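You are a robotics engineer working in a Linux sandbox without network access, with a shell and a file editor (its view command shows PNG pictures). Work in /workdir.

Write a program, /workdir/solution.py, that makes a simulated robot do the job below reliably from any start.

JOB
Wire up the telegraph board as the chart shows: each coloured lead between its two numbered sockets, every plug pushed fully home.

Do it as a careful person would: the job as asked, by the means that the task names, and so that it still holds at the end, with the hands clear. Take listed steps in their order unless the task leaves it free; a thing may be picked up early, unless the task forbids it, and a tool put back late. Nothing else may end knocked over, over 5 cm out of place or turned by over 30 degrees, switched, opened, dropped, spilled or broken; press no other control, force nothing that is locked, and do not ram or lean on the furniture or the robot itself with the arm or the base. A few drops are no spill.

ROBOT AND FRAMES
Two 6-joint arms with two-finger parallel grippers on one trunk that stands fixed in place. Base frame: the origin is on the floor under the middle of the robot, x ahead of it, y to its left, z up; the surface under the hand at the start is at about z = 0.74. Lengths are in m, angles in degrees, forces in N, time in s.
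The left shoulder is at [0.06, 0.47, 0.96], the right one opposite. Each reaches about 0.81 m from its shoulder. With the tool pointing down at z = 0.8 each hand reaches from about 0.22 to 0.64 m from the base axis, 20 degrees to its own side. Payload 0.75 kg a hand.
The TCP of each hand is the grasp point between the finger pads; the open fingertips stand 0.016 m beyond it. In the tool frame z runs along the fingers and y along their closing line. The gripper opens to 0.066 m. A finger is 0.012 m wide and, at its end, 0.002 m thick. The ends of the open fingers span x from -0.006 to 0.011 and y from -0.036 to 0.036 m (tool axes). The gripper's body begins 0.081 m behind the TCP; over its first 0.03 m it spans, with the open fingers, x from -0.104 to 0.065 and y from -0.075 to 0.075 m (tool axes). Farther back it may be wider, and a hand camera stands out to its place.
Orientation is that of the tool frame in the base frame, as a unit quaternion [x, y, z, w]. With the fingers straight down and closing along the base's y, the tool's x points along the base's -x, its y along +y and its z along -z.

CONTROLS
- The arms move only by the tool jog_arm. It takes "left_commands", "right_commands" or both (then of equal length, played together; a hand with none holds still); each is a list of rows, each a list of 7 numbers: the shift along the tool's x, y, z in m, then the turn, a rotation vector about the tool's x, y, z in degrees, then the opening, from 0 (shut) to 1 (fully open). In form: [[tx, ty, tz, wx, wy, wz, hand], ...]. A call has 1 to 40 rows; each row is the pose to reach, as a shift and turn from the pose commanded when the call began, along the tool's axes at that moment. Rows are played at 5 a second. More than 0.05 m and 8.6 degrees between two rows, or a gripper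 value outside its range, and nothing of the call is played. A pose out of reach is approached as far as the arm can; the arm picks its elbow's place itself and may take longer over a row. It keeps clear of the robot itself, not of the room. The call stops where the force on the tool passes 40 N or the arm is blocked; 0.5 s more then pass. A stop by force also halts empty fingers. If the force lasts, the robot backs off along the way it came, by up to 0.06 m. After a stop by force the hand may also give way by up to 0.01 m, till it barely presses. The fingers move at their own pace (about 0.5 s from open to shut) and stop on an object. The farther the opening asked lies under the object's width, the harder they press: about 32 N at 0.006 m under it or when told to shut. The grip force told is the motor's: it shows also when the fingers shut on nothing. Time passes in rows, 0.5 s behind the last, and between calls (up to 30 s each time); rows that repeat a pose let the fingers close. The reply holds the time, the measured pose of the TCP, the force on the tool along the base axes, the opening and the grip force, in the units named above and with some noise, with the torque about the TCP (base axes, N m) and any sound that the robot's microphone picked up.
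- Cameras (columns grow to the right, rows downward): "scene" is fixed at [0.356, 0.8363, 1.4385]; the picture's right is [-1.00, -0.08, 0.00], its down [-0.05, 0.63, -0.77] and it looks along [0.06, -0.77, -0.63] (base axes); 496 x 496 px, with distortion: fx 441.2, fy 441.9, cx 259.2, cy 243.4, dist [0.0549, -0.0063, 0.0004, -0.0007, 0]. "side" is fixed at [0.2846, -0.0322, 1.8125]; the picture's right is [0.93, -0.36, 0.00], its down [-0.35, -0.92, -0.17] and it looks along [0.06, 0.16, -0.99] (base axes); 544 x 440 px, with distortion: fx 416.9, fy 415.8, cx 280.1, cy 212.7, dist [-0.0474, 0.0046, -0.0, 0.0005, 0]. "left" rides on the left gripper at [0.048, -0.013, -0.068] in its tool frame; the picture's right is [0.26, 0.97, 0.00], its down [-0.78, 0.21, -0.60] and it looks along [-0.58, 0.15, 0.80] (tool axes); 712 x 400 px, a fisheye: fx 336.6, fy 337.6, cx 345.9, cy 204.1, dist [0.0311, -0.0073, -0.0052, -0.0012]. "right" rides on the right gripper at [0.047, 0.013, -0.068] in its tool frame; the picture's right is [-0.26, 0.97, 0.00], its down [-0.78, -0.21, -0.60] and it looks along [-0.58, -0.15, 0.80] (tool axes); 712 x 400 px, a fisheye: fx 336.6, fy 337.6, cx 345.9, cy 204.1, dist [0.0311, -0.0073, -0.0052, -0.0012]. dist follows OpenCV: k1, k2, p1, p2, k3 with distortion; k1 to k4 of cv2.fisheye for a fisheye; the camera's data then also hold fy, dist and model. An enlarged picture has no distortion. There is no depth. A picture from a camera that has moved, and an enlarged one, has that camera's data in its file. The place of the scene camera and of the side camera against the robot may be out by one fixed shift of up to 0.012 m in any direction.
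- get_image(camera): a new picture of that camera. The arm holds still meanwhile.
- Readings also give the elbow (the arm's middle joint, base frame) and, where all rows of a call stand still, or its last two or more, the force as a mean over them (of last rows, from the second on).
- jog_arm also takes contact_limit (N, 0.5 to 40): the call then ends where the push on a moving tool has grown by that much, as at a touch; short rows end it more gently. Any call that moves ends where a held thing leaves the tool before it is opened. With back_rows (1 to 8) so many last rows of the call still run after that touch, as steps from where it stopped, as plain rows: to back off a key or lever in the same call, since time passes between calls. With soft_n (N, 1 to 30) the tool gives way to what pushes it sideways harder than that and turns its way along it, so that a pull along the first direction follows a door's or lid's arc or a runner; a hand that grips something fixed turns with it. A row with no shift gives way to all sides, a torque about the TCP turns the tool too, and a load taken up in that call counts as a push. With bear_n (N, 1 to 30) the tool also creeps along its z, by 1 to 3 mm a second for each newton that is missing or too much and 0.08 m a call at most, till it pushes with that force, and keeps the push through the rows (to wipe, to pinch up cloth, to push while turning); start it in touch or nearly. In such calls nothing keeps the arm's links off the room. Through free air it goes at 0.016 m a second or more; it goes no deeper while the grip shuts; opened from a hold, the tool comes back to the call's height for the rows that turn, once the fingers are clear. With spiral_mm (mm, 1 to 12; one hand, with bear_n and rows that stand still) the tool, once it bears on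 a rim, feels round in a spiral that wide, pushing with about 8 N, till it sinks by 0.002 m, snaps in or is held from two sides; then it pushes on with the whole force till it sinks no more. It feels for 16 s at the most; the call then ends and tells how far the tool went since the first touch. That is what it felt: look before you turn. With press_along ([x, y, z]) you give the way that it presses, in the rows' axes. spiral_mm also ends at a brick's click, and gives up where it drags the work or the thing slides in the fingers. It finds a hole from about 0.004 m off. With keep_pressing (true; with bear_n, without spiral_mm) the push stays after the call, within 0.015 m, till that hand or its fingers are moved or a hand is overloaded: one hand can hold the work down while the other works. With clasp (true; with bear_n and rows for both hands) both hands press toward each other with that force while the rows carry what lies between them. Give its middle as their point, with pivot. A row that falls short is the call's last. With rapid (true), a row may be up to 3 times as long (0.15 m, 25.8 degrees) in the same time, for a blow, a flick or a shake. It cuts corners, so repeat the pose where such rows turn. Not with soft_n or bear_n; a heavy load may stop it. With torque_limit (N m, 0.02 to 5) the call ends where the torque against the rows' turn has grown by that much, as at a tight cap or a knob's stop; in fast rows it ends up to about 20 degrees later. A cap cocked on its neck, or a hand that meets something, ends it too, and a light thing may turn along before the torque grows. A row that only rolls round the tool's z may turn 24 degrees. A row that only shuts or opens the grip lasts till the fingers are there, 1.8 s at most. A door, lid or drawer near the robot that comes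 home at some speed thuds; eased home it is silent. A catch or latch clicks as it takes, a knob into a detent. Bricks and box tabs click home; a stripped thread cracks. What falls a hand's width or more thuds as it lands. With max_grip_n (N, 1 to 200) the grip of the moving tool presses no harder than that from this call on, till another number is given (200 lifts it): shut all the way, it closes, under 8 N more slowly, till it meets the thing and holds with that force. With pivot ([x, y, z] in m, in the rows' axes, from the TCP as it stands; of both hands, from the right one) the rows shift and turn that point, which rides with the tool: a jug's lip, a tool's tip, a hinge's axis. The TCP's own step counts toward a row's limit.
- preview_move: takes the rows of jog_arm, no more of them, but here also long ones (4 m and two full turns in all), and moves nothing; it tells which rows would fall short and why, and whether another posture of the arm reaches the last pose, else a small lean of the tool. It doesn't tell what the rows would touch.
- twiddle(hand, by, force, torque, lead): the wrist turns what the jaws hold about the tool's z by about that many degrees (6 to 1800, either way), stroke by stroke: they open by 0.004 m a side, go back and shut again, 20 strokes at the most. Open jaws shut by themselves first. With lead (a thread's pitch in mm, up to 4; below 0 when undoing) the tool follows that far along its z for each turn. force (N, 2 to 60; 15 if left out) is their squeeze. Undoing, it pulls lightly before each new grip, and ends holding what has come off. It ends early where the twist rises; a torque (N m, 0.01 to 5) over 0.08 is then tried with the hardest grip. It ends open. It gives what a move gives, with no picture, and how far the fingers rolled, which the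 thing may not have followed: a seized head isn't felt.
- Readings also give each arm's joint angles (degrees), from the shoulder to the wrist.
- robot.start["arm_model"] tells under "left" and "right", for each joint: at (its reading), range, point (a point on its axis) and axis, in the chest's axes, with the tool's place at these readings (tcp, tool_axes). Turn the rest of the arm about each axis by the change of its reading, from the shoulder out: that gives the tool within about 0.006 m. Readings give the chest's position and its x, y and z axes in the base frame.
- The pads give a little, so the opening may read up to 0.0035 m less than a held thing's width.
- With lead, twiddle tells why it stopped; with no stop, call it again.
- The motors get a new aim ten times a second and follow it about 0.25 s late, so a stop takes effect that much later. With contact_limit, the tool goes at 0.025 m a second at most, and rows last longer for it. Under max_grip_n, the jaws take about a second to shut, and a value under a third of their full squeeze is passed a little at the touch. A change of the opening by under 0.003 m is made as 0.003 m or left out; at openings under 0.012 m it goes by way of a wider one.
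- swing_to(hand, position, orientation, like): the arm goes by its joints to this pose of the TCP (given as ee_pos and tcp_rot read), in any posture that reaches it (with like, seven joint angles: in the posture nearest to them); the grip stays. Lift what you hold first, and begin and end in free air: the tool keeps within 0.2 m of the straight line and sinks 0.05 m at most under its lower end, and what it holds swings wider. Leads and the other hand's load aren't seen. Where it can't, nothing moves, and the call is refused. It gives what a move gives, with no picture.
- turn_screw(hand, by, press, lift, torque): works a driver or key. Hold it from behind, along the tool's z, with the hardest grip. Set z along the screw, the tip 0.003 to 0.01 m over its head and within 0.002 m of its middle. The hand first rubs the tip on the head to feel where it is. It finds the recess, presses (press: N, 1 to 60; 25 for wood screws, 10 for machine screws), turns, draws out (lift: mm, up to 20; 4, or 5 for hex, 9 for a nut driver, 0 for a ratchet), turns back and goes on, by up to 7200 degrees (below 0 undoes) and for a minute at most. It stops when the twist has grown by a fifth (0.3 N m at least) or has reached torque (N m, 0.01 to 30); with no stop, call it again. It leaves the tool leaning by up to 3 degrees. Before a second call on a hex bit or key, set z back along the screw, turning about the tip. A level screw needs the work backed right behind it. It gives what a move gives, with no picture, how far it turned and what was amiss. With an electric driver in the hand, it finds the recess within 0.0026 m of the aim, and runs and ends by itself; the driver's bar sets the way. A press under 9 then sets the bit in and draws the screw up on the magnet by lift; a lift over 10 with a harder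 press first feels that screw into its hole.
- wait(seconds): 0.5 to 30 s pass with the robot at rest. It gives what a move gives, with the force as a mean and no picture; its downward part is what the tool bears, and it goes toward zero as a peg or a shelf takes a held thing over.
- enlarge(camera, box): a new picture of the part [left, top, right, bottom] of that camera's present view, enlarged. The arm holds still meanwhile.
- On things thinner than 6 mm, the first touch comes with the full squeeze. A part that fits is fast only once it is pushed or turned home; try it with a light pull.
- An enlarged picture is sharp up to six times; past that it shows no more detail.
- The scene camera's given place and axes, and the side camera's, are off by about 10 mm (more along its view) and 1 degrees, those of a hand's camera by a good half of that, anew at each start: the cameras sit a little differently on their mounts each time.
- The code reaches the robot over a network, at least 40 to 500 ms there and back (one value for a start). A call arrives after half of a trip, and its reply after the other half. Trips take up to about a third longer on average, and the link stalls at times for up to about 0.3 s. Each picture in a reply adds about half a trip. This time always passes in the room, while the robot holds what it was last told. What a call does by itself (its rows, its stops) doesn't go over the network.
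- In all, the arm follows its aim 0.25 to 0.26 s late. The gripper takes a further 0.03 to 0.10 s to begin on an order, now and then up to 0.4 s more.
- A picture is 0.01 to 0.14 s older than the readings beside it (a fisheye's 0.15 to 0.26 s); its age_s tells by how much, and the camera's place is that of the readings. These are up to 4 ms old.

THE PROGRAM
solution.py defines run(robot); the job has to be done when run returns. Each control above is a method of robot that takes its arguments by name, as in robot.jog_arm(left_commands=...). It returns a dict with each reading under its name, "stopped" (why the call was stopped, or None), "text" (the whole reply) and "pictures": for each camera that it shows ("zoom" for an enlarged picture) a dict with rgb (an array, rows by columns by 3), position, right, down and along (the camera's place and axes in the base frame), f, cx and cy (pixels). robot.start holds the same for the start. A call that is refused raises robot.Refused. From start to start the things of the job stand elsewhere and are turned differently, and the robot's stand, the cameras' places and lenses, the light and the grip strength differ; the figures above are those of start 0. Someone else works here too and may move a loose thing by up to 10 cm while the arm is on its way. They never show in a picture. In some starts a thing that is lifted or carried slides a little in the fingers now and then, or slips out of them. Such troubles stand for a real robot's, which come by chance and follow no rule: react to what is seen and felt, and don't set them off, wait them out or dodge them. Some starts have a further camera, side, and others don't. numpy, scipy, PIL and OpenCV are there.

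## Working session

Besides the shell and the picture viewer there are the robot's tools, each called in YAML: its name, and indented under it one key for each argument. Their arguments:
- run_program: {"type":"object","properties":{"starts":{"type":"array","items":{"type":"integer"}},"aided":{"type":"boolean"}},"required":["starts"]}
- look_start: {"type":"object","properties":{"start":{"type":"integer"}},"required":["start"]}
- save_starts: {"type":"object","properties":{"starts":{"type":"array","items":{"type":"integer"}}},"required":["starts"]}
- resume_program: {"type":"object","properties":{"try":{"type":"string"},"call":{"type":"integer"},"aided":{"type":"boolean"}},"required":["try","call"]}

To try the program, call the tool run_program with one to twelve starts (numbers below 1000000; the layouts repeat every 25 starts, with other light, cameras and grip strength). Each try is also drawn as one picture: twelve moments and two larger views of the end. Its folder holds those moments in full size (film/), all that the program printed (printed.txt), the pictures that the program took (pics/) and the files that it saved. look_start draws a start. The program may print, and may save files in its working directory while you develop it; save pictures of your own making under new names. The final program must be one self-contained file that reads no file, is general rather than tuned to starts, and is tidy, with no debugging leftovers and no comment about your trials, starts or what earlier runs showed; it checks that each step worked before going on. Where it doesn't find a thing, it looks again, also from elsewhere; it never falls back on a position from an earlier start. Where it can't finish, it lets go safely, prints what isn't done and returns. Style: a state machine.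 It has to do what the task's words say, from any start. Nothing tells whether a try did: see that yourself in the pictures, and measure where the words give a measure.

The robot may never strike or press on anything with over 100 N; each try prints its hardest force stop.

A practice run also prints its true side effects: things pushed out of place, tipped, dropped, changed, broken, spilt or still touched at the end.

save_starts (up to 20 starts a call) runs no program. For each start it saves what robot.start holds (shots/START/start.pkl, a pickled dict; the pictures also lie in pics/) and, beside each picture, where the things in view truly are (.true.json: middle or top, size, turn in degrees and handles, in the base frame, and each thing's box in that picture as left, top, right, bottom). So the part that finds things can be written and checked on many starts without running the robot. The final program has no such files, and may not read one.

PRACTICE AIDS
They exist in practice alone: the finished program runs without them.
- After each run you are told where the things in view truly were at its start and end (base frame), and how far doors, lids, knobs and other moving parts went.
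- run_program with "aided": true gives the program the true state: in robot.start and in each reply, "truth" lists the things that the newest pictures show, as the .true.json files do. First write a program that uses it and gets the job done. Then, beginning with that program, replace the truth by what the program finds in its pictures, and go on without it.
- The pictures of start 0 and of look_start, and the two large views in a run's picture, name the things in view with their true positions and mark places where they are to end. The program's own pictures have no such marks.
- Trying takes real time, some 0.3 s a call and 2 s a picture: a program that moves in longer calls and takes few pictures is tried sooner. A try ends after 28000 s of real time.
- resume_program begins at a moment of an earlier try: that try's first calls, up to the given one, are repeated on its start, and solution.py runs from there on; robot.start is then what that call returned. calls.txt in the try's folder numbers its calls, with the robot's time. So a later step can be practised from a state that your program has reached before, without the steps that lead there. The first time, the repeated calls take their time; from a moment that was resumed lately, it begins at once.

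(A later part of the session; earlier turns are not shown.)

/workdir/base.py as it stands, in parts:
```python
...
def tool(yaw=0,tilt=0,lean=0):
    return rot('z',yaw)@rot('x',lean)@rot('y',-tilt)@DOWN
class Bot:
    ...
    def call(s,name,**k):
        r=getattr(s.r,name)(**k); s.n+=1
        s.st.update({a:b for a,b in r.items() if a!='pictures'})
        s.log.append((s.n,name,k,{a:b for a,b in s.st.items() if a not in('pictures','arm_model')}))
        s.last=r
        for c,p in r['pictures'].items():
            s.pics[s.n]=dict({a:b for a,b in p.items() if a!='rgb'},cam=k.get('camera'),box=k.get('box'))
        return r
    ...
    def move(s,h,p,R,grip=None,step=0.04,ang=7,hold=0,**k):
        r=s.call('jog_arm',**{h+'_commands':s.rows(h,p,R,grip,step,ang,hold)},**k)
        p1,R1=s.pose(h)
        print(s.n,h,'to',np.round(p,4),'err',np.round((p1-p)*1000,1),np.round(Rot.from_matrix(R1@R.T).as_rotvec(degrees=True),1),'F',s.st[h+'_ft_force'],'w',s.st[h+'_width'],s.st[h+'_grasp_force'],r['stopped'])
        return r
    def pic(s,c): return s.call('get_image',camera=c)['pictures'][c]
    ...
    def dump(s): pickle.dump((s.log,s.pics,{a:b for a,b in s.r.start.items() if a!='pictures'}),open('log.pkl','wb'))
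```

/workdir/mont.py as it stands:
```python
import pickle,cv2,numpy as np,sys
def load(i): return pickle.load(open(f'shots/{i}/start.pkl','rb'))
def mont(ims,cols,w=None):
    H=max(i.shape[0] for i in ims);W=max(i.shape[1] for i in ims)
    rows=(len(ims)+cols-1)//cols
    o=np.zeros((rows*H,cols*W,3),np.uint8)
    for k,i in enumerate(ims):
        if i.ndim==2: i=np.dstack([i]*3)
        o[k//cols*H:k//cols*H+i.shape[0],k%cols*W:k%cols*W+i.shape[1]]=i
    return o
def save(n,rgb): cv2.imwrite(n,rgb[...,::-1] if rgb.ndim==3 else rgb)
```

```bash
cd /workdir; cat > data.py <<'E'
import pickle,glob,json,cv2,numpy as np,os
from mont import *
def run_data(name):
    d=glob.glob(f'runs/{name}*')[0]
    log,pics,start=pickle.load(open(d+'/log.pkl','rb'))
    files=[f for f in sorted(glob.glob(d+'/pics/*.png'),key=lambda f:int(os.path.basename(f).split('_')[0])) if not os.path.basename(f).startswith('000')]
    st={n:s for n,_,_,s in log}
    out=[]
    files=files[-len(pics):]
    for (n,p),f in zip(sorted(pics.items()),files):
        p=dict(p); p['file']=f; p['n']=n; p['st']=st[n]; p['rgb']=cv2.imread(f)[...,::-1].copy(); out.append(p)
    return log,out,start
E
cat > vis0.py <<'E'
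import numpy as np,cv2
from scipy.spatial.transform import Rotation as Rot
def proj(pic,P):
    x,y,z=P[...,0],P[...,1],P[...,2]
    if pic.get('model')=='fisheye':
        r=np.hypot(x,y)+1e-12; th=np.arctan2(r,z); k=pic['dist']; t2=th*th
        s=th*(1+t2*(k[0]+t2*(k[1]+t2*(k[2]+t2*k[3]))))/r
    else: s=1/z
    return np.stack([pic['f']*x*s+pic['cx'],pic.get('fy',pic['f'])*y*s+pic['cy']],-1)
def rays(pic,uv):
    uv=np.asarray(uv,float); x=(uv[...,0]-pic['cx'])/pic['f']; y=(uv[...,1]-pic['cy'])/pic.get('fy',pic['f'])
    if pic.get('model')=='fisheye':
        r=np.hypot(x,y)+1e-12; th=r.copy(); k=pic['dist']
        for _ in range(12):
            t2=th*th; th=r/(1+t2*(k[0]+t2*(k[1]+t2*(k[2]+t2*k[3]))))
        s=np.sin(th)/r; return np.stack([x*s,y*s,np.cos(th)],-1)
    v=np.stack([x,y,np.ones_like(x)],-1); return v/np.linalg.norm(v,axis=-1,keepdims=True)
def campose(pic):
    R=np.stack([pic['right'],pic['down'],pic['along']],1); u,_,v=np.linalg.svd(R); return u@v,np.array(pic['position'])
def blobs(pic):
    im=pic['rgb'].astype(np.float32)
    R,G,B=im[...,0],im[...,1],im[...,2]
    y=np.minimum(R,G*1.15)-B
    m=((y>28)&(G>0.72*R)&(G<1.0*R)).astype(np.uint8)
    cs,_=cv2.findContours(m,cv2.RETR_EXTERNAL,cv2.CHAIN_APPROX_NONE)
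    out=[]
    lum=im.mean(2)
    for c in cs:
        if len(c)<12: continue
        (cx,cy),(a,b),an=cv2.fitEllipse(c)
        A=cv2.contourArea(c)
        if not .9<A/(np.pi*a*b/4+1e-9)<1.1 or min(a,b)<4: continue
        m1=np.zeros(m.shape,np.uint8); cv2.ellipse(m1,((cx,cy),(a+4,b+4),an),1,-1)
        m2=np.zeros(m.shape,np.uint8); cv2.ellipse(m2,((cx,cy),(a+7,b+7),an),1,-1); m2[m1>0]=0
        if m2.sum()==0 or np.percentile(lum[m2>0],65)>85: continue
        w=np.clip((y-np.median(y[m2>0]))/(np.percentile(y[m1>0],90)-np.median(y[m2>0])),0,1)*m1
        m3=np.zeros(m.shape,np.uint8); cv2.ellipse(m3,((cx,cy),(a*.65,b*.65),an),1,-1); w[m3>0]=1
        M=cv2.moments(w.astype(np.float32)); out.append((M['m10']/M['m00'],M['m01']/M['m00'],a,b,an))
    return np.array(out).reshape(-1,5)
E
cat > t1.py <<'E'
from data import *; from vis0 import *
log,pics,start=run_data('006_start1')
ims=[]
for p in pics[:6]+pics[36:40]:
    b=blobs(p); im=p['rgb'].copy()
    for x,y,a,bb,an in b: cv2.ellipse(im,((x,y),(a+6,bb+6),an),(255,0,255),1)
    ims.append(im[::-1,::-1])
    R,t=campose(p); st=p['st'];h=p['cam']; Rt=Rot.from_quat(st[h+'_tcp_rot']).as_matrix()
    print(h,np.round(Rt.T@(t-st[h+'_ee_pos']),4),np.round(Rt.T@R[:,2],3))
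save('v/s.png',mont(ims,2))
E
python3 t1.py
```

```text
left [ 0.0478 -0.0131 -0.0684] [-0.575  0.152  0.804]
left [ 0.0477 -0.013  -0.0684] [-0.576  0.152  0.803]
left [ 0.0478 -0.013  -0.0683] [-0.576  0.152  0.803]
left [ 0.0479 -0.013  -0.0685] [-0.575  0.152  0.804]
left [ 0.0476 -0.0131 -0.0684] [-0.576  0.153  0.803]
left [ 0.0479 -0.013  -0.0683] [-0.577  0.152  0.802]
right [ 0.0471  0.0133 -0.067 ] [-0.576 -0.154  0.803]
right [ 0.0471  0.0135 -0.0673] [-0.575 -0.154  0.803]
right [ 0.047   0.0132 -0.067 ] [-0.576 -0.153  0.803]
right [ 0.0472  0.0134 -0.067 ] [-0.576 -0.153  0.803]
```

View /workdir/v/s.png

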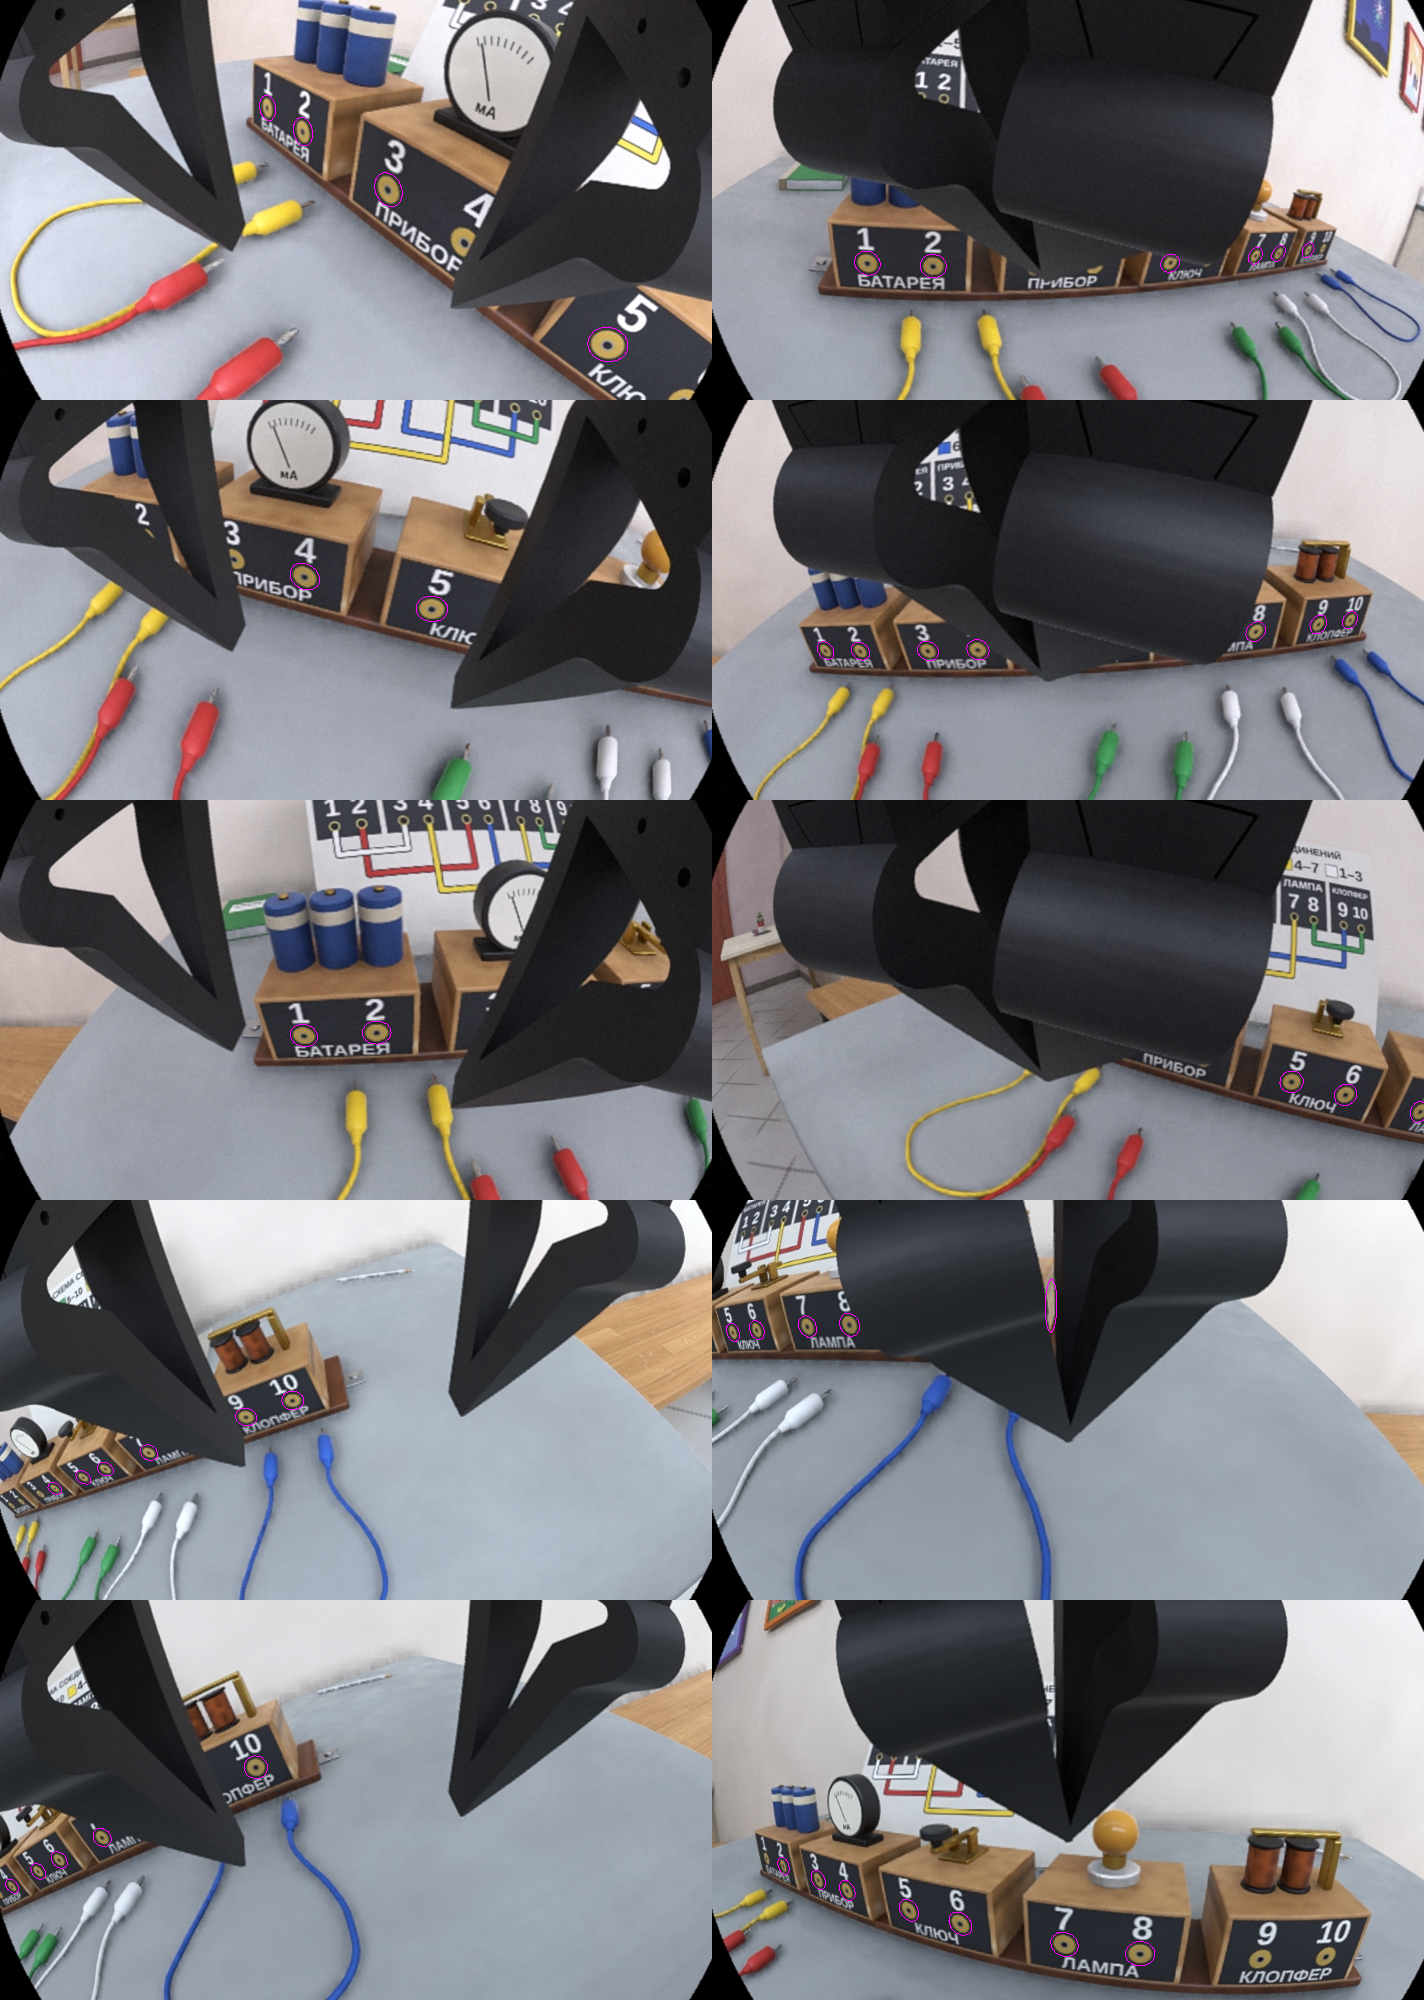

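```bash
cd /workdir; cat > kin0.py <<'E'
import numpy as np
from scipy.spatial.transform import Rotation as Rot
J=[0,1,3,4,5,6]
def fk(m,q):
    R=np.eye(3);t=np.array([0,0,0.96]); ax=[];pt=[]
    for j in J:
        a=np.array(m['axis'][j]);a=a/np.linalg.norm(a);p=np.array(m['point'][j])
        ax.append(R@a);pt.append(R@p+t)
        Q=Rot.from_rotvec(a*np.radians(q[j]-m['at'][j])).as_matrix()
        t=t+R@(p-Q@p);R=R@Q
    return R@np.array(m['tcp'])+t,R@np.array(m['tool_axes']).T,np.array(ax),np.array(pt)
E
cat > t2.py <<'E'
from data import *; from vis0 import *; from kin0 import *
from scipy.optimize import least_squares
import sys,itertools
np.set_printoptions(precision=3,suppress=True,linewidth=160)
log,pics,start=run_data(sys.argv[1])
for p in pics:
    h=p['cam'];st=p['st']; t,R,ax,pt=fk(start['arm_model'][h],st[h+'_joint angles'])
    p['ax']=ax;p['pt']=pt; p['tR']=Rot.from_quat(st[h+'_tcp_rot']).as_matrix(); p['tp']=np.array(st[h+'_ee_pos'])
    p['fkerr']=(t-p['tp'])*1000; p['b']=blobs(p); p['b']=p['b'][p['b'][:,3]/p['b'][:,2]<2.5]; p['R'],p['t']=campose(p)
print('fk',np.array([p['fkerr'] for p in pics]).std(0),np.array([p['fkerr'] for p in pics]).mean(0))
for p in pics:
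    if len(p['b'])>=8:
        r=rays(p,p['b'][:,:2])@p['R'].T; P=p['t']+r*((0.775-p['t'][2])/r[:,2])[:,None]
        P=P[np.argsort(-P[:,1])]; print(p['n'],p['cam'],P[:,0].mean().round(3),P[:,1],)
pickle.dump([{a:b for a,b in p.items() if a!='rgb'} for p in pics],open('v/'+sys.argv[1]+'.pkl','wb'))
E
python3 t2.py 006_start1; python3 t2.py 006_start4
```

```text
fk [0.303 0.218 0.295] [0.027 0.015 0.05 ]
34 left 0.535 [ 0.409  0.352  0.264  0.211  0.128  0.078 -0.    -0.048 -0.121]
55 left 0.517 [ 0.399  0.348  0.27   0.222  0.148  0.102  0.032 -0.011]
64 left 0.626 [ 0.523  0.404  0.351  0.268  0.218  0.141  0.094  0.021 -0.024]
106 left 0.516 [ 0.396  0.346  0.269  0.222  0.149  0.105  0.037 -0.005]
185 right 0.568 [ 0.439  0.384  0.295  0.24   0.151  0.095  0.007 -0.048 -0.136 -0.191]
fk [0.241 0.227 0.317] [-0.081  0.023 -0.047]
7 left 0.53 [0.432 0.375 0.289 0.238 0.16  0.113 0.043 0.   ]
13 left 0.561 [ 0.469  0.406  0.308  0.249  0.159  0.021 -0.03  -0.108 -0.156]
25 left 0.55 [ 0.447  0.389  0.298  0.158  0.107  0.027 -0.021 -0.095]
31 left 0.585 [ 0.486  0.42   0.32   0.259  0.166  0.109  0.022 -0.03 ]
55 left 0.535 [0.439 0.383 0.297 0.245 0.166 0.118 0.045 0.   ]
64 left 0.547 [ 0.451  0.392  0.302  0.248  0.164  0.114  0.037 -0.01 ]
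103 left 0.579 [ 0.501  0.429  0.32   0.256  0.159  0.014 -0.038 -0.117 -0.164]
185 right 0.537 [ 0.322  0.267  0.18   0.127  0.044 -0.008 -0.088 -0.138]
```

```bash
cd /workdir; cat > t3.py <<'E'
from data import *; from vis0 import *; from kin0 import *; from st import truth
from scipy.optimize import least_squares
import sys,itertools
np.set_printoptions(precision=3,suppress=True,linewidth=160)
name=sys.argv[1]; S=int(name.split('start')[1])
pics=pickle.load(open('v/'+name+'.pkl','rb'))
def sockets(b):
    x,y,z,yaw,a,pitch=b
    s=np.array([(2-k//2)*pitch+(0.5-k%2)*a for k in range(10)])
    return np.stack([x-np.sin(yaw)*s,y+np.cos(yaw)*s,z+0*s],1)
def grav(p):
    # gravity lever arms of three lumped masses about each joint
    ax,pt=p['ax'],p['pt']; g=np.array([0,0,-9.8])
    ms=[(0.8,(pt[1]+pt[2])/2,1),(0.7,(pt[2]+pt[4])/2,2),(0.9,p['tp']-0.13*p['tR'][:,2],5)]
    return np.array([sum(np.dot(np.cross(c-pt[j],m*g),ax[j]) for m,c,l in ms if l>=j) for j in range(6)])
for p in pics:
    p['g']=grav(p); st=p['st'];h=p['cam']
    F=np.array(st[h+'_ft_force']);T=np.array(st[h+'_ft_torque'])
    p['fr']=np.array([np.dot(np.cross(p['tp']-p['pt'][j],F)+T,p['ax'][j]) for j in range(6)])
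NA=6+6+6+6
def cam(p,a,e=None):
    dq=a[:6]+a[12:18]*p['g']+a[18:24]*p['fr']
    if e is not None: dq=dq+e
    R=p['R'];t=p['t']
    t=t+p['tR']@a[6:9]; R=Rot.from_rotvec(p['tR']@a[9:12]).as_matrix()@R
    for j in range(5,-1,-1):
        Q=Rot.from_rotvec(p['ax'][j]*dq[j]).as_matrix(); R=Q@R; t=Q@(t-p['pt'][j])+p['pt'][j]
    return R,t
def arm(x,p): k=6+(NA if p['cam']=='right' else 0); return x[k:k+NA]
def res(x,sig):
    So=sockets(x[:6]); out=[]
    for p in pics:
        if len(p.get('id',[])):
            R,t=cam(p,arm(x,p)); out.append((proj(p,(So[p['id']]-t)@R)-p['uv']).ravel())
        if len(p.get('PP',[])):
            R,t=cam(p,arm(x,p)); out.append(0.3*(proj(p,(p['PP']-t)@R)-p['Puv']).ravel())
    return np.concatenate(out+[(x-x0)/sig])
x0=np.r_[0.56,0.13,0.775,0,0.05,0.13,np.zeros(2*NA)]
def sigs(comp=1e-7,fr=1e-7): 
    a=np.r_[[0.03]*6,[0.006]*3,[0.01]*3,[comp]*6,[fr]*6]; return np.r_[.1,.1,.02,.2,.003,.003,a,a]
seed={1:{34:range(9),55:range(8),106:range(8),185:range(10)},4:{7:range(8),55:range(8),64:range(8),185:range(2,10)}}[S]
for p in pics:
    if p['n'] in seed:
        r=rays(p,p['b'][:,:2])@p['R'].T; P=p['t']+r*((0.775-p['t'][2])/r[:,2])[:,None]
        p['uv']=p['b'][np.argsort(-P[:,1]),:2]; p['id']=list(seed[p['n']])
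x=x0.copy()
def fit(x,sig):
    r=least_squares(res,x,args=(sig,),x_scale=sig,loss='soft_l1',max_nfev=30); e=r.fun[:-len(x)]
    print('n',len(e),'rms',e.std().round(3),'med',np.median(abs(e)).round(3),'board',r.x[:6]*1000); return r.x
for thr in (14,12,10,8,8):
    x=fit(x,sigs()); So=sockets(x[:6])
    for p in pics:
        R,t=cam(p,arm(x,p)); uv=proj(p,(So-t)@R); p['id']=[];p['uv']=[]
        for b in p['b']:
            d=np.linalg.norm(uv-b[:2],axis=1)
            if d.min()<thr: p['id'].append(d.argmin()); p['uv'].append(b[:2])
        p['uv']=np.array(p['uv'])
for sg in (sigs(),sigs(0.01),sigs(0.01,0.01)):
    x=fit(x,sg)
    for k in (6,6+NA): print(' off',np.degrees(x[k:k+6]),'mount',x[k+6:k+9]*1000,np.degrees(x[k+9:k+12]),'\n  comp',np.degrees(x[k+12:k+18]),'fr',np.degrees(x[k+18:k+24]))
pickle.dump((x,pics),open('v/'+name+'_fit.pkl','wb'))
E
time python3 t3.py 006_start1; python3 t3.py 006_start4
```

```text
n 70 rms 0.16 med 0.073 board [536.081 104.752 778.754  12.446  51.065 132.563]
n 568 rms 0.404 med 0.175 board [544.545 101.325 776.603   1.599  51.973 134.94 ]
n 654 rms 0.407 med 0.18 board [544.119 101.002 775.94    0.528  51.939 134.924]
n 654 rms 0.407 med 0.18 board [544.119 101.002 775.94    0.528  51.939 134.924]
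n 654 rms 0.407 med 0.18 board [544.119 101.002 775.94    0.528  51.939 134.924]
n 654 rms 0.407 med 0.18 board [544.119 101.002 775.94    0.528  51.939 134.924]
 off [-0.581  0.088 -0.349  1.304 -0.511  0.516] mount [-6.201 -2.465 -3.54 ] [ 0.759 -0.256 -0.054] 
  comp [-0.  0.  0.  0. -0.  0.] fr [-0.  0.  0. -0.  0.  0.]
 off [-1.005  0.122 -0.209  2.746 -0.692 -2.578] mount [ 7.076 -3.475 -2.736] [ 0.15  -0.375 -0.154] 
  comp [ 0.  0. -0. -0. -0.  0.] fr [-0.  0.  0. -0.  0.  0.]
n 654 rms 0.393 med 0.158 board [543.771 100.902 777.497   0.289  51.933 134.906]
 off [-0.554 -0.075 -0.341  1.241 -0.466  0.532] mount [-6.294 -2.482 -4.273] [ 0.761 -0.227 -0.058] 
  comp [ 0.     0.009  0.008  0.051 -0.212  0.007] fr [-0. -0.  0. -0.  0.  0.]
 off [-0.969 -0.116 -0.084  2.748 -0.657 -2.538] mount [ 6.781 -3.507 -3.572] [ 0.183 -0.276 -0.154] 
  comp [ 0.     0.017 -0.022 -0.317 -0.238  0.007] fr [-0.  0.  0. -0.  0. -0.]
n 654 rms 0.382 med 0.152 board [543.906 100.775 777.493   0.272  51.933 134.92 ]
 off [-0.56  -0.033 -0.364  1.245 -0.46   0.526] mount [-6.268 -2.567 -4.241] [ 0.763 -0.227 -0.055] 
  comp [ 0.     0.004  0.007  0.083 -0.223  0.006] fr [-0.008 -0.002  0.005 -0.075 -0.001  0.14 ]
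 off [-0.985 -0.061 -0.066  2.748 -0.658 -2.556] mount [ 6.893 -3.572 -3.499] [ 0.177 -0.313 -0.15 ] 
  comp [-0.     0.007 -0.027 -0.252 -0.23   0.004] fr [-0.004  0.003  0.012 -0.129 -0.009 -0.005]
n 64 rms 0.093 med 0.068 board [538.548 148.877 777.079   2.595  51.412 133.483]
n 638 rms 0.261 med 0.151 board [539.057 146.854 775.672  -5.907  51.998 134.957]
n 638 rms 0.261 med 0.151 board [539.057 146.854 775.672  -5.907  51.998 134.957]
n 638 rms 0.261 med 0.151 board [539.057 146.854 775.672  -5.907  51.998 134.957]
n 638 rms 0.261 med 0.151 board [539.057 146.854 775.672  -5.907  51.998 134.957]
n 638 rms 0.261 med 0.151 board [539.057 146.854 775.672  -5.907  51.998 134.957]
 off [-0.377 -0.195  0.126  2.216 -0.277  2.111] mount [3.524 9.343 0.129] [ 0.015 -0.133 -0.21 ] 
  comp [ 0.  0.  0. -0. -0.  0.] fr [ 0.  0.  0.  0.  0. -0.]
 off [-0.138  0.049  0.256 -0.615  1.01   0.01 ] mount [ 1.558  4.386 -7.845] [ 0.022 -0.121 -0.034] 
  comp [-0.  0. -0.  0. -0. -0.] fr [-0.  0.  0.  0.  0. -0.]
n 638 rms 0.245 med 0.145 board [538.71  146.789 777.065  -6.029  51.985 134.933]
 off [-0.346 -0.456  0.248  2.212 -0.263  2.117] mount [ 3.308  9.244 -0.31 ] [-0.02  -0.093 -0.209] 
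  comp [ 0.     0.015 -0.011 -0.113 -0.054  0.003] fr [ 0.  0.  0.  0.  0. -0.]
 off [-0.097  0.006  0.275 -0.68   1.1    0.05 ] mount [ 1.543  4.093 -8.763] [-0.017 -0.101 -0.022] 
  comp [-0.     0.003 -0.017 -0.02  -0.34  -0.011] fr [-0.  0.  0.  0.  0. -0.]
n 638 rms 0.234 med 0.141 board [538.495 146.724 777.261  -6.045  51.971 134.897]
 off [-0.331 -0.507  0.285  2.208 -0.261  2.11 ] mount [ 3.418  9.137 -0.224] [-0.037 -0.108 -0.218] 
  comp [ 0.     0.015 -0.012 -0.079 -0.067  0.005] fr [ 0.011  0.     0.002  0.018  0.002 -0.121]
 off [-0.083  0.033  0.246 -0.694  1.118  0.056] mount [ 1.643  3.959 -8.877] [-0.043 -0.131 -0.017] 
  comp [ 0.    -0.001 -0.012  0.022 -0.354 -0.009] fr [ 0.001  0.01   0.003  0.024 -0.001 -0.114]
real	0m14.058s
user	0m16.847s
sys	0m0.124s
```

```bash
cd /workdir; cat > t4.py <<'E'
from data import *; from vis0 import *
ims=[]
for name in ('006_start1','006_start4'):
    x,ps=pickle.load(open('v/'+name+'_fit.pkl','rb'))
    for h,k in (('left',6),('right',30)):
        a=x[k:k+24]
        sel=[p for p in ps if p['cam']==h and p['st'][h+'_width']>0.065]
        stack=np.array([cv2.imread(p['file'])[...,::-1] for p in sel]); im=np.percentile(stack,75,axis=0).astype(np.uint8)
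        p=sel[0]; Rc=Rot.from_rotvec(a[9:12]).as_matrix()@p['tR'].T@p['R']; tc=p['tR'].T@(p['t']-p['tp'])+a[6:9]
        print(name,h,tc)
        y=0.033 if h=='right' else -0.033
        # the far finger's inner face is the one seen best
        for y in (-0.033,0.033):
            X,Z=np.meshgrid(np.arange(-0.02,0.02,0.0001),np.arange(-0.03,0.025,0.0001))
            uv=proj(p,(np.stack([X,X*0+y,Z],-1)-tc)@Rc).astype(np.float32)
            o=cv2.remap(im,uv[...,0],uv[...,1],cv2.INTER_CUBIC); o=(255*(o/255)**0.5).astype(np.uint8)
            for g in range(0,550,50): o[g,::4]=(255,0,0) if g!=300 else (0,255,0)
            for g in range(0,400,50): o[::4,g]=(255,0,0) if g!=200 else (0,255,0)
            ims.append(o)
save('v/s.png',mont(ims,4))
E
python3 t4.py
```

```text
006_start1 left [ 0.04154298 -0.01569651 -0.07259868]
006_start1 right [ 0.05403095  0.00974901 -0.07049493]
006_start4 left [ 0.05115474 -0.00378373 -0.06876197]
006_start4 right [ 0.04894672  0.01716007 -0.07572019]
```

View /workdir/v/s.png

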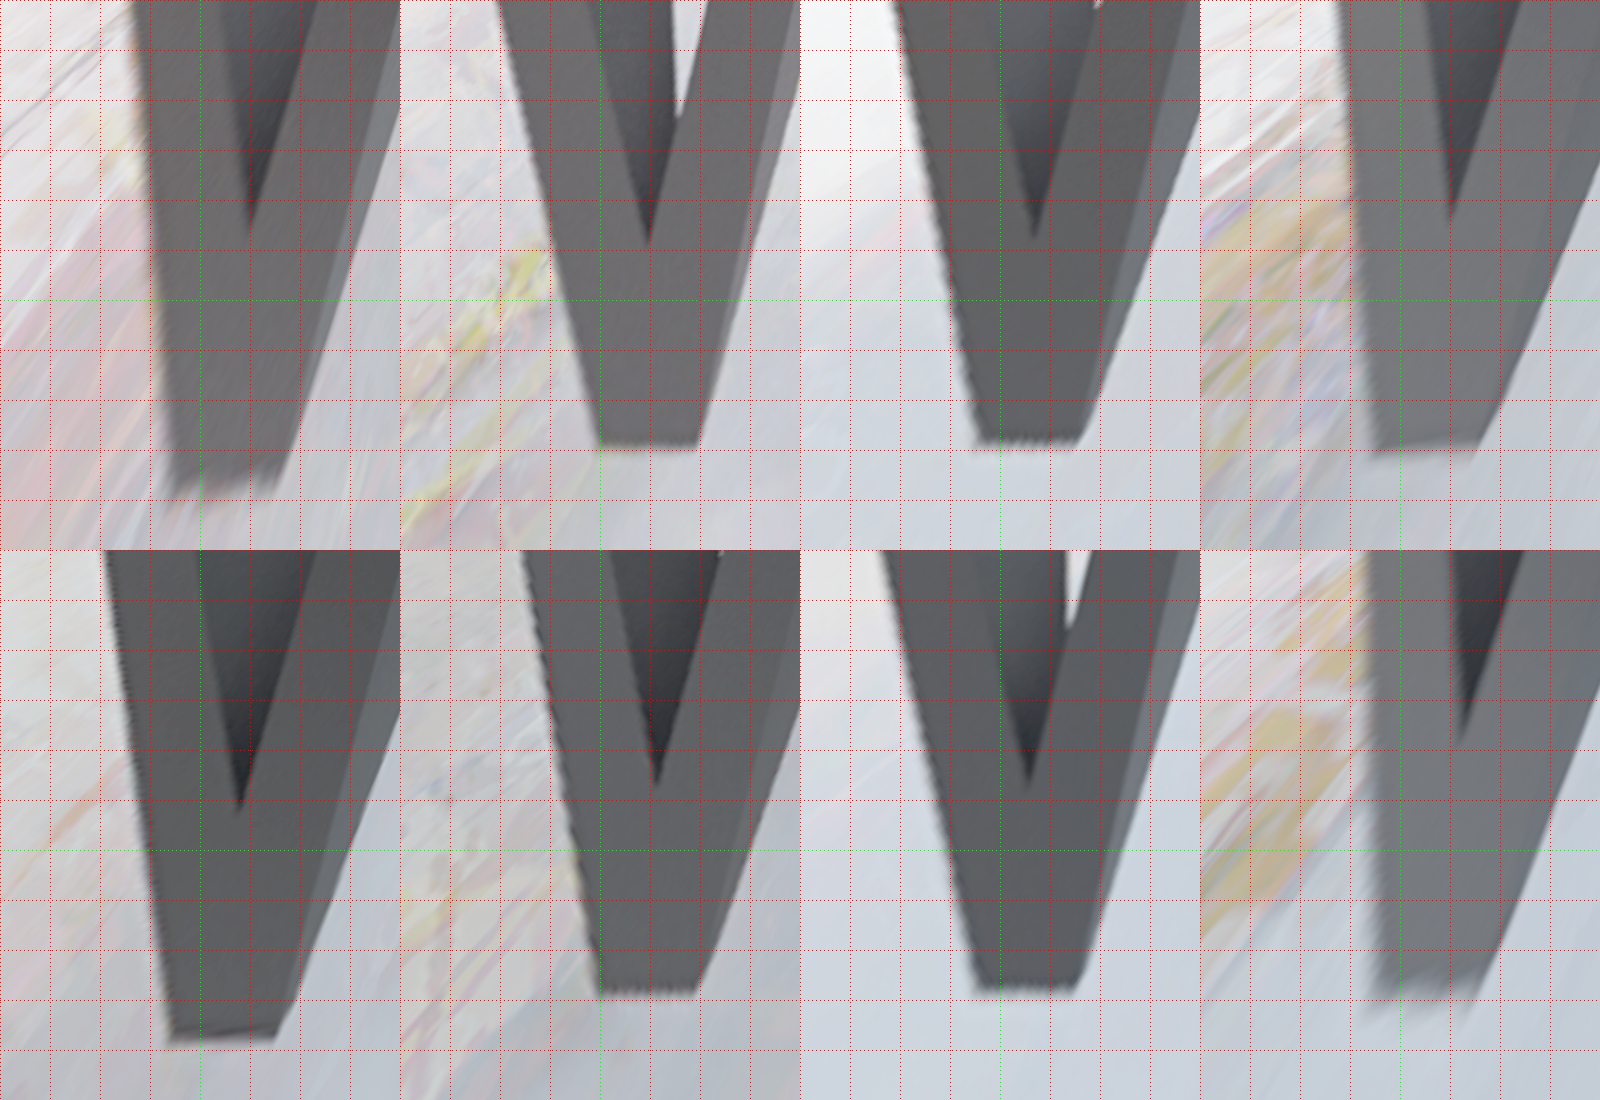

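```bash
cd /workdir; cat > t5.py <<'E'
from data import *; from kin0 import *
import sys
np.set_printoptions(precision=2,suppress=True,linewidth=170)
def ik(m,q,p,R):
    q=np.array(q,float)
    for _ in range(15):
        t,Q,ax,pt=fk(m,q)
        e=np.r_[p-t,Rot.from_matrix(R@Q.T).as_rotvec()]
        Jm=np.r_[np.cross(ax,t-pt).T,ax.T]
        q[J]+=np.degrees(np.linalg.solve(Jm,e))
    return q
def pose(st,h): return np.array(st[h+'_ee_pos']),Rot.from_quat(st[h+'_tcp_rot']).as_matrix()
if __name__=='__main__':
  log,pics,start=pickle.load(open(glob.glob('runs/'+sys.argv[1]+'*')[0]+'/log.pkl','rb'))
  h=sys.argv[2]; m=start['arm_model'][h]
  p,R=pose(start,h); qp=np.array(start[h+'_joint angles']); qcp=qp
  for n,name,k,st in log:
    if name=='jog_arm' and h+'_commands' in k:
        r=k[h+'_commands'][-1]; p=p+R@r[:3]; R=R@Rot.from_rotvec(r[3:6],degrees=True).as_matrix()
        qa=ik(m,st[h+'_joint angles'],*pose(st,h)); qc=ik(m,qa,p,R)
        print(n,'dcmd',(qc-qcp)[J],'dq',(qa-qp)[J],'lag',(qc-qa)[J],(p-pose(st,h)[0])*1000); qp=qa; qcp=qc
E
python3 t5.py 006_start1 left | head -24 | cut -d' ' -f1,2- | sed 's/dq.*lag/lag/'
```

```text
3 dcmd [ 16.4   27.51   7.83 -26.32 -41.61  65.2 ] lag [-0.13 -0.16  0.18  0.34 -0.48 -0.3 ] [ 0.17 -0.45  0.22]
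6 dcmd [ -16.6   -34.59   45.35   66.06  -39.8  -136.37] lag [-0.54 -0.63  0.22 -1.35  0.38  1.07] [-0.26  3.42  1.88]
9 dcmd [ 18.35  30.86 -46.1  -50.32  37.28  93.35] lag [-0.27  0.15 -0.19  0.52 -0.12 -0.43] [ 1.42  0.01 -0.39]
12 dcmd [ 18.1   -9.35   5.03 -22.4    8.86  14.04] lag [-0.44 -1.29  0.17  0.98  0.02 -0.91] [0.43 1.68 7.93]
15 dcmd [-35.94 -10.78  18.89  14.31 -12.9  -39.97] lag [ 0.04 -0.91  0.    0.38  0.41 -0.51] [-0.56 -0.59  5.64]
18 dcmd [ 35.19   5.61  -6.36 -18.83  21.65  75.82] lag [ 0.06 -0.14 -0.31  0.32  0.13 -0.51] [-0.23 -1.69  1.76]
21 dcmd [ -2.11  13.45 -15.14   0.57 -27.72 -45.19] lag [-0.01  0.22 -0.81  1.34 -0.22 -0.95] [ 0.18 -4.76  1.53]
24 dcmd [ -6.82 -23.68  21.28   4.31  14.13  18.54] lag [-0.04 -0.61 -0.19  0.73  0.36 -0.76] [-0.87 -0.31  3.96]
27 dcmd [ -0.15  36.59 -56.39  14.59  30.64   3.49] lag [ 0.08  0.29 -0.98  0.4   0.55  0.26] [-0.14 -2.86  1.94]
30 dcmd [ 18.95 -16.54  31.37 -24.55  -7.31  39.16] lag [ 0.21 -0.89 -0.11  0.28  0.18 -0.02] [-1.74 -1.4   6.77]
33 dcmd [ -0.4   -8.09  18.5   -6.68 -17.89   4.71] lag [ 0.06 -0.96  0.12  0.41 -0.23 -0.21] [-1.22 -1.1   5.29]
36 dcmd [-18.9   13.69 -35.25  34.17  17.54 -29.79] lag [-0.09 -0.09  0.04  0.67  0.08 -0.38] [-1.42 -0.33  0.01]
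39 dcmd [-24.11 -33.96  63.92  -4.38 -60.98 -79.2 ] lag [-0.27 -0.87  0.62  1.67 -0.29 -2.09] [-2.2   1.33  2.08]
42 dcmd [ -5.57   8.96 -12.87  40.32   0.7  -22.05] lag [-0.32  0.01 -0.37  0.66  0.68 -0.46] [1.05 0.83 0.97]
45 dcmd [  8.96 -17.96   8.24 -17.38  23.33  19.06] lag [ 0.55 -0.99  0.37 -0.37  0.8   0.95] [-4.9  -0.05  2.13]
48 dcmd [ 5.32 16.35 -3.76  0.56 -8.28 -7.42] lag [-0.44 -0.5  -0.14  1.05  0.53 -1.35] [0.69 0.6  3.21]
51 dcmd [ 23.42  31.65 -45.59 -42.65  27.68  98.49] lag [-0.02  0.3  -0.19  0.22 -0.32  0.37] [ 0.15 -1.5  -2.02]
54 dcmd [-35.52 -36.67  41.71  40.92 -29.76 -83.77] lag [-0.13 -0.96  0.35  0.21  0.4  -0.29] [-2.19  1.47  3.66]
57 dcmd [  0.13   2.96  12.43 -12.76  -5.08 -10.97] lag [-0.28  0.24  0.75  0.1  -0.34 -0.73] [-4.07  3.07 -4.37]
60 dcmd [ 24.97   2.29  -0.12 -51.6    3.45  96.2 ] lag [ 0.49  0.26  0.01 -0.02  0.04  0.5 ] [-2.01 -1.81 -1.55]
63 dcmd [-12.55   8.88 -29.9   47.84  11.36 -60.84] lag [ 0.22  0.6  -0.74  0.32  0.18  0.01] [ 1.39 -3.66 -0.74]
66 dcmd [ 23.99  15.94 -12.28  -9.23   8.75  24.99] lag [-0.33  0.22 -0.56  0.89 -0.08 -0.49] [ 1.87 -1.84  0.38]
69 dcmd [-27.58 -20.24  18.58 -15.6    5.95  10.16] lag [ 0.05 -0.3   0.59 -0.54 -0.25  0.58] [-1.33  1.34 -0.23]
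72 dcmd [  0.58   9.21   8.63  32.97 -30.39 -33.47] lag [ 0.33  0.54  0.4   0.04 -0.67  0.28] [-3.13 -1.   -4.73]
```

```bash
cd /workdir; cat > e4.py <<'E'
import builtins
def run(robot):
    b=Bot(robot)
    global print
    print=lambda *a:None
    b.move('right',[0.33,-0.4,1.0],tool())
    R=tool(0,25)
    b.move('left',[0.42,0.2,0.82],R,hold=2)
    def jog(d,hold=0,n=1):
        v=(R.T@np.array(d)/1000); b.call('jog_arm',left_commands=[[*(v*(k+1)/n).tolist(),0,0,0,1] for k in range(n)]+[[*v.tolist(),0,0,0,1]]*hold)
    jog([0,0,0],5)
    for k in range(8): jog([2,0,0])
    jog([0,0,0],10)
    for k in range(8): jog([0,0,2])
    for k in range(8): jog([0,0,-2])
    for k in range(6): jog([0,2,0])
    for k in range(6): jog([0,-2,0])
    jog([0,0,0],10)
    b.dump()
E
cat base.py e4.py > solution.py
```

```text
(no output)
```

run_program:
  starts: [1]

```text
start 1: the program ran to its end; ended at 41 s after 41 calls; force stops 0; side effects: none; picture: runs/007_start1/film.png
truly, at the start (base frame, m): red lead middle [0.328, 0.242, 0.743]; red plug middle [0.432, 0.286, 0.746], turned -82.0 degrees; red plug middle [0.44, 0.23, 0.746], turned -82.0 degrees; blue lead middle [0.388, -0.189, 0.743]; blue plug middle [0.498, -0.159, 0.746], turned -89.0 degrees; blue plug middle [0.499, -0.215, 0.746], turned -89.0 degrees; green lead middle [0.337, 0.103, 0.743]; green plug middle [0.45, 0.096, 0.746], turned -108.0 degrees; green plug middle [0.433, 0.042, 0.746], turned -108.0 degrees; yellow lead middle [0.391, 0.336, 0.743]; yellow plug middle [0.5, 0.36, 0.746], turned -88.0 degrees; yellow plug middle [0.502, 0.304, 0.746], turned -88.0 degrees; white lead middle [0.367, -0.011, 0.743]; white plug middle [0.48, -0.013, 0.746], turned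 -105.0 degrees; white plug middle [0.465, -0.067, 0.746], turned -105.0 degrees
truly, at the end (base frame, m): red lead middle [0.328, 0.242, 0.743]; red plug middle [0.432, 0.286, 0.746], turned -82.0 degrees; red plug middle [0.44, 0.23, 0.746], turned -82.0 degrees; blue lead middle [0.388, -0.189, 0.743]; blue plug middle [0.498, -0.159, 0.746], turned -89.0 degrees; blue plug middle [0.499, -0.215, 0.746], turned -89.0 degrees; green lead middle [0.337, 0.103, 0.743]; green plug middle [0.45, 0.096, 0.746], turned -108.0 degrees; green plug middle [0.433, 0.042, 0.746], turned -108.0 degrees; yellow lead middle [0.391, 0.336, 0.743]; yellow plug middle [0.5, 0.36, 0.746], turned -88.0 degrees; yellow plug middle [0.502, 0.304, 0.746], turned -88.0 degrees; white lead middle [0.367, -0.011, 0.743]; white plug middle [0.48, -0.013, 0.746], turned -105.0 degrees; white plug middle [0.465, -0.067, 0.746], turned -105.0 degrees; wiring chart middle [0.815, 0.207, 0.873], turned -80.0 degrees
```

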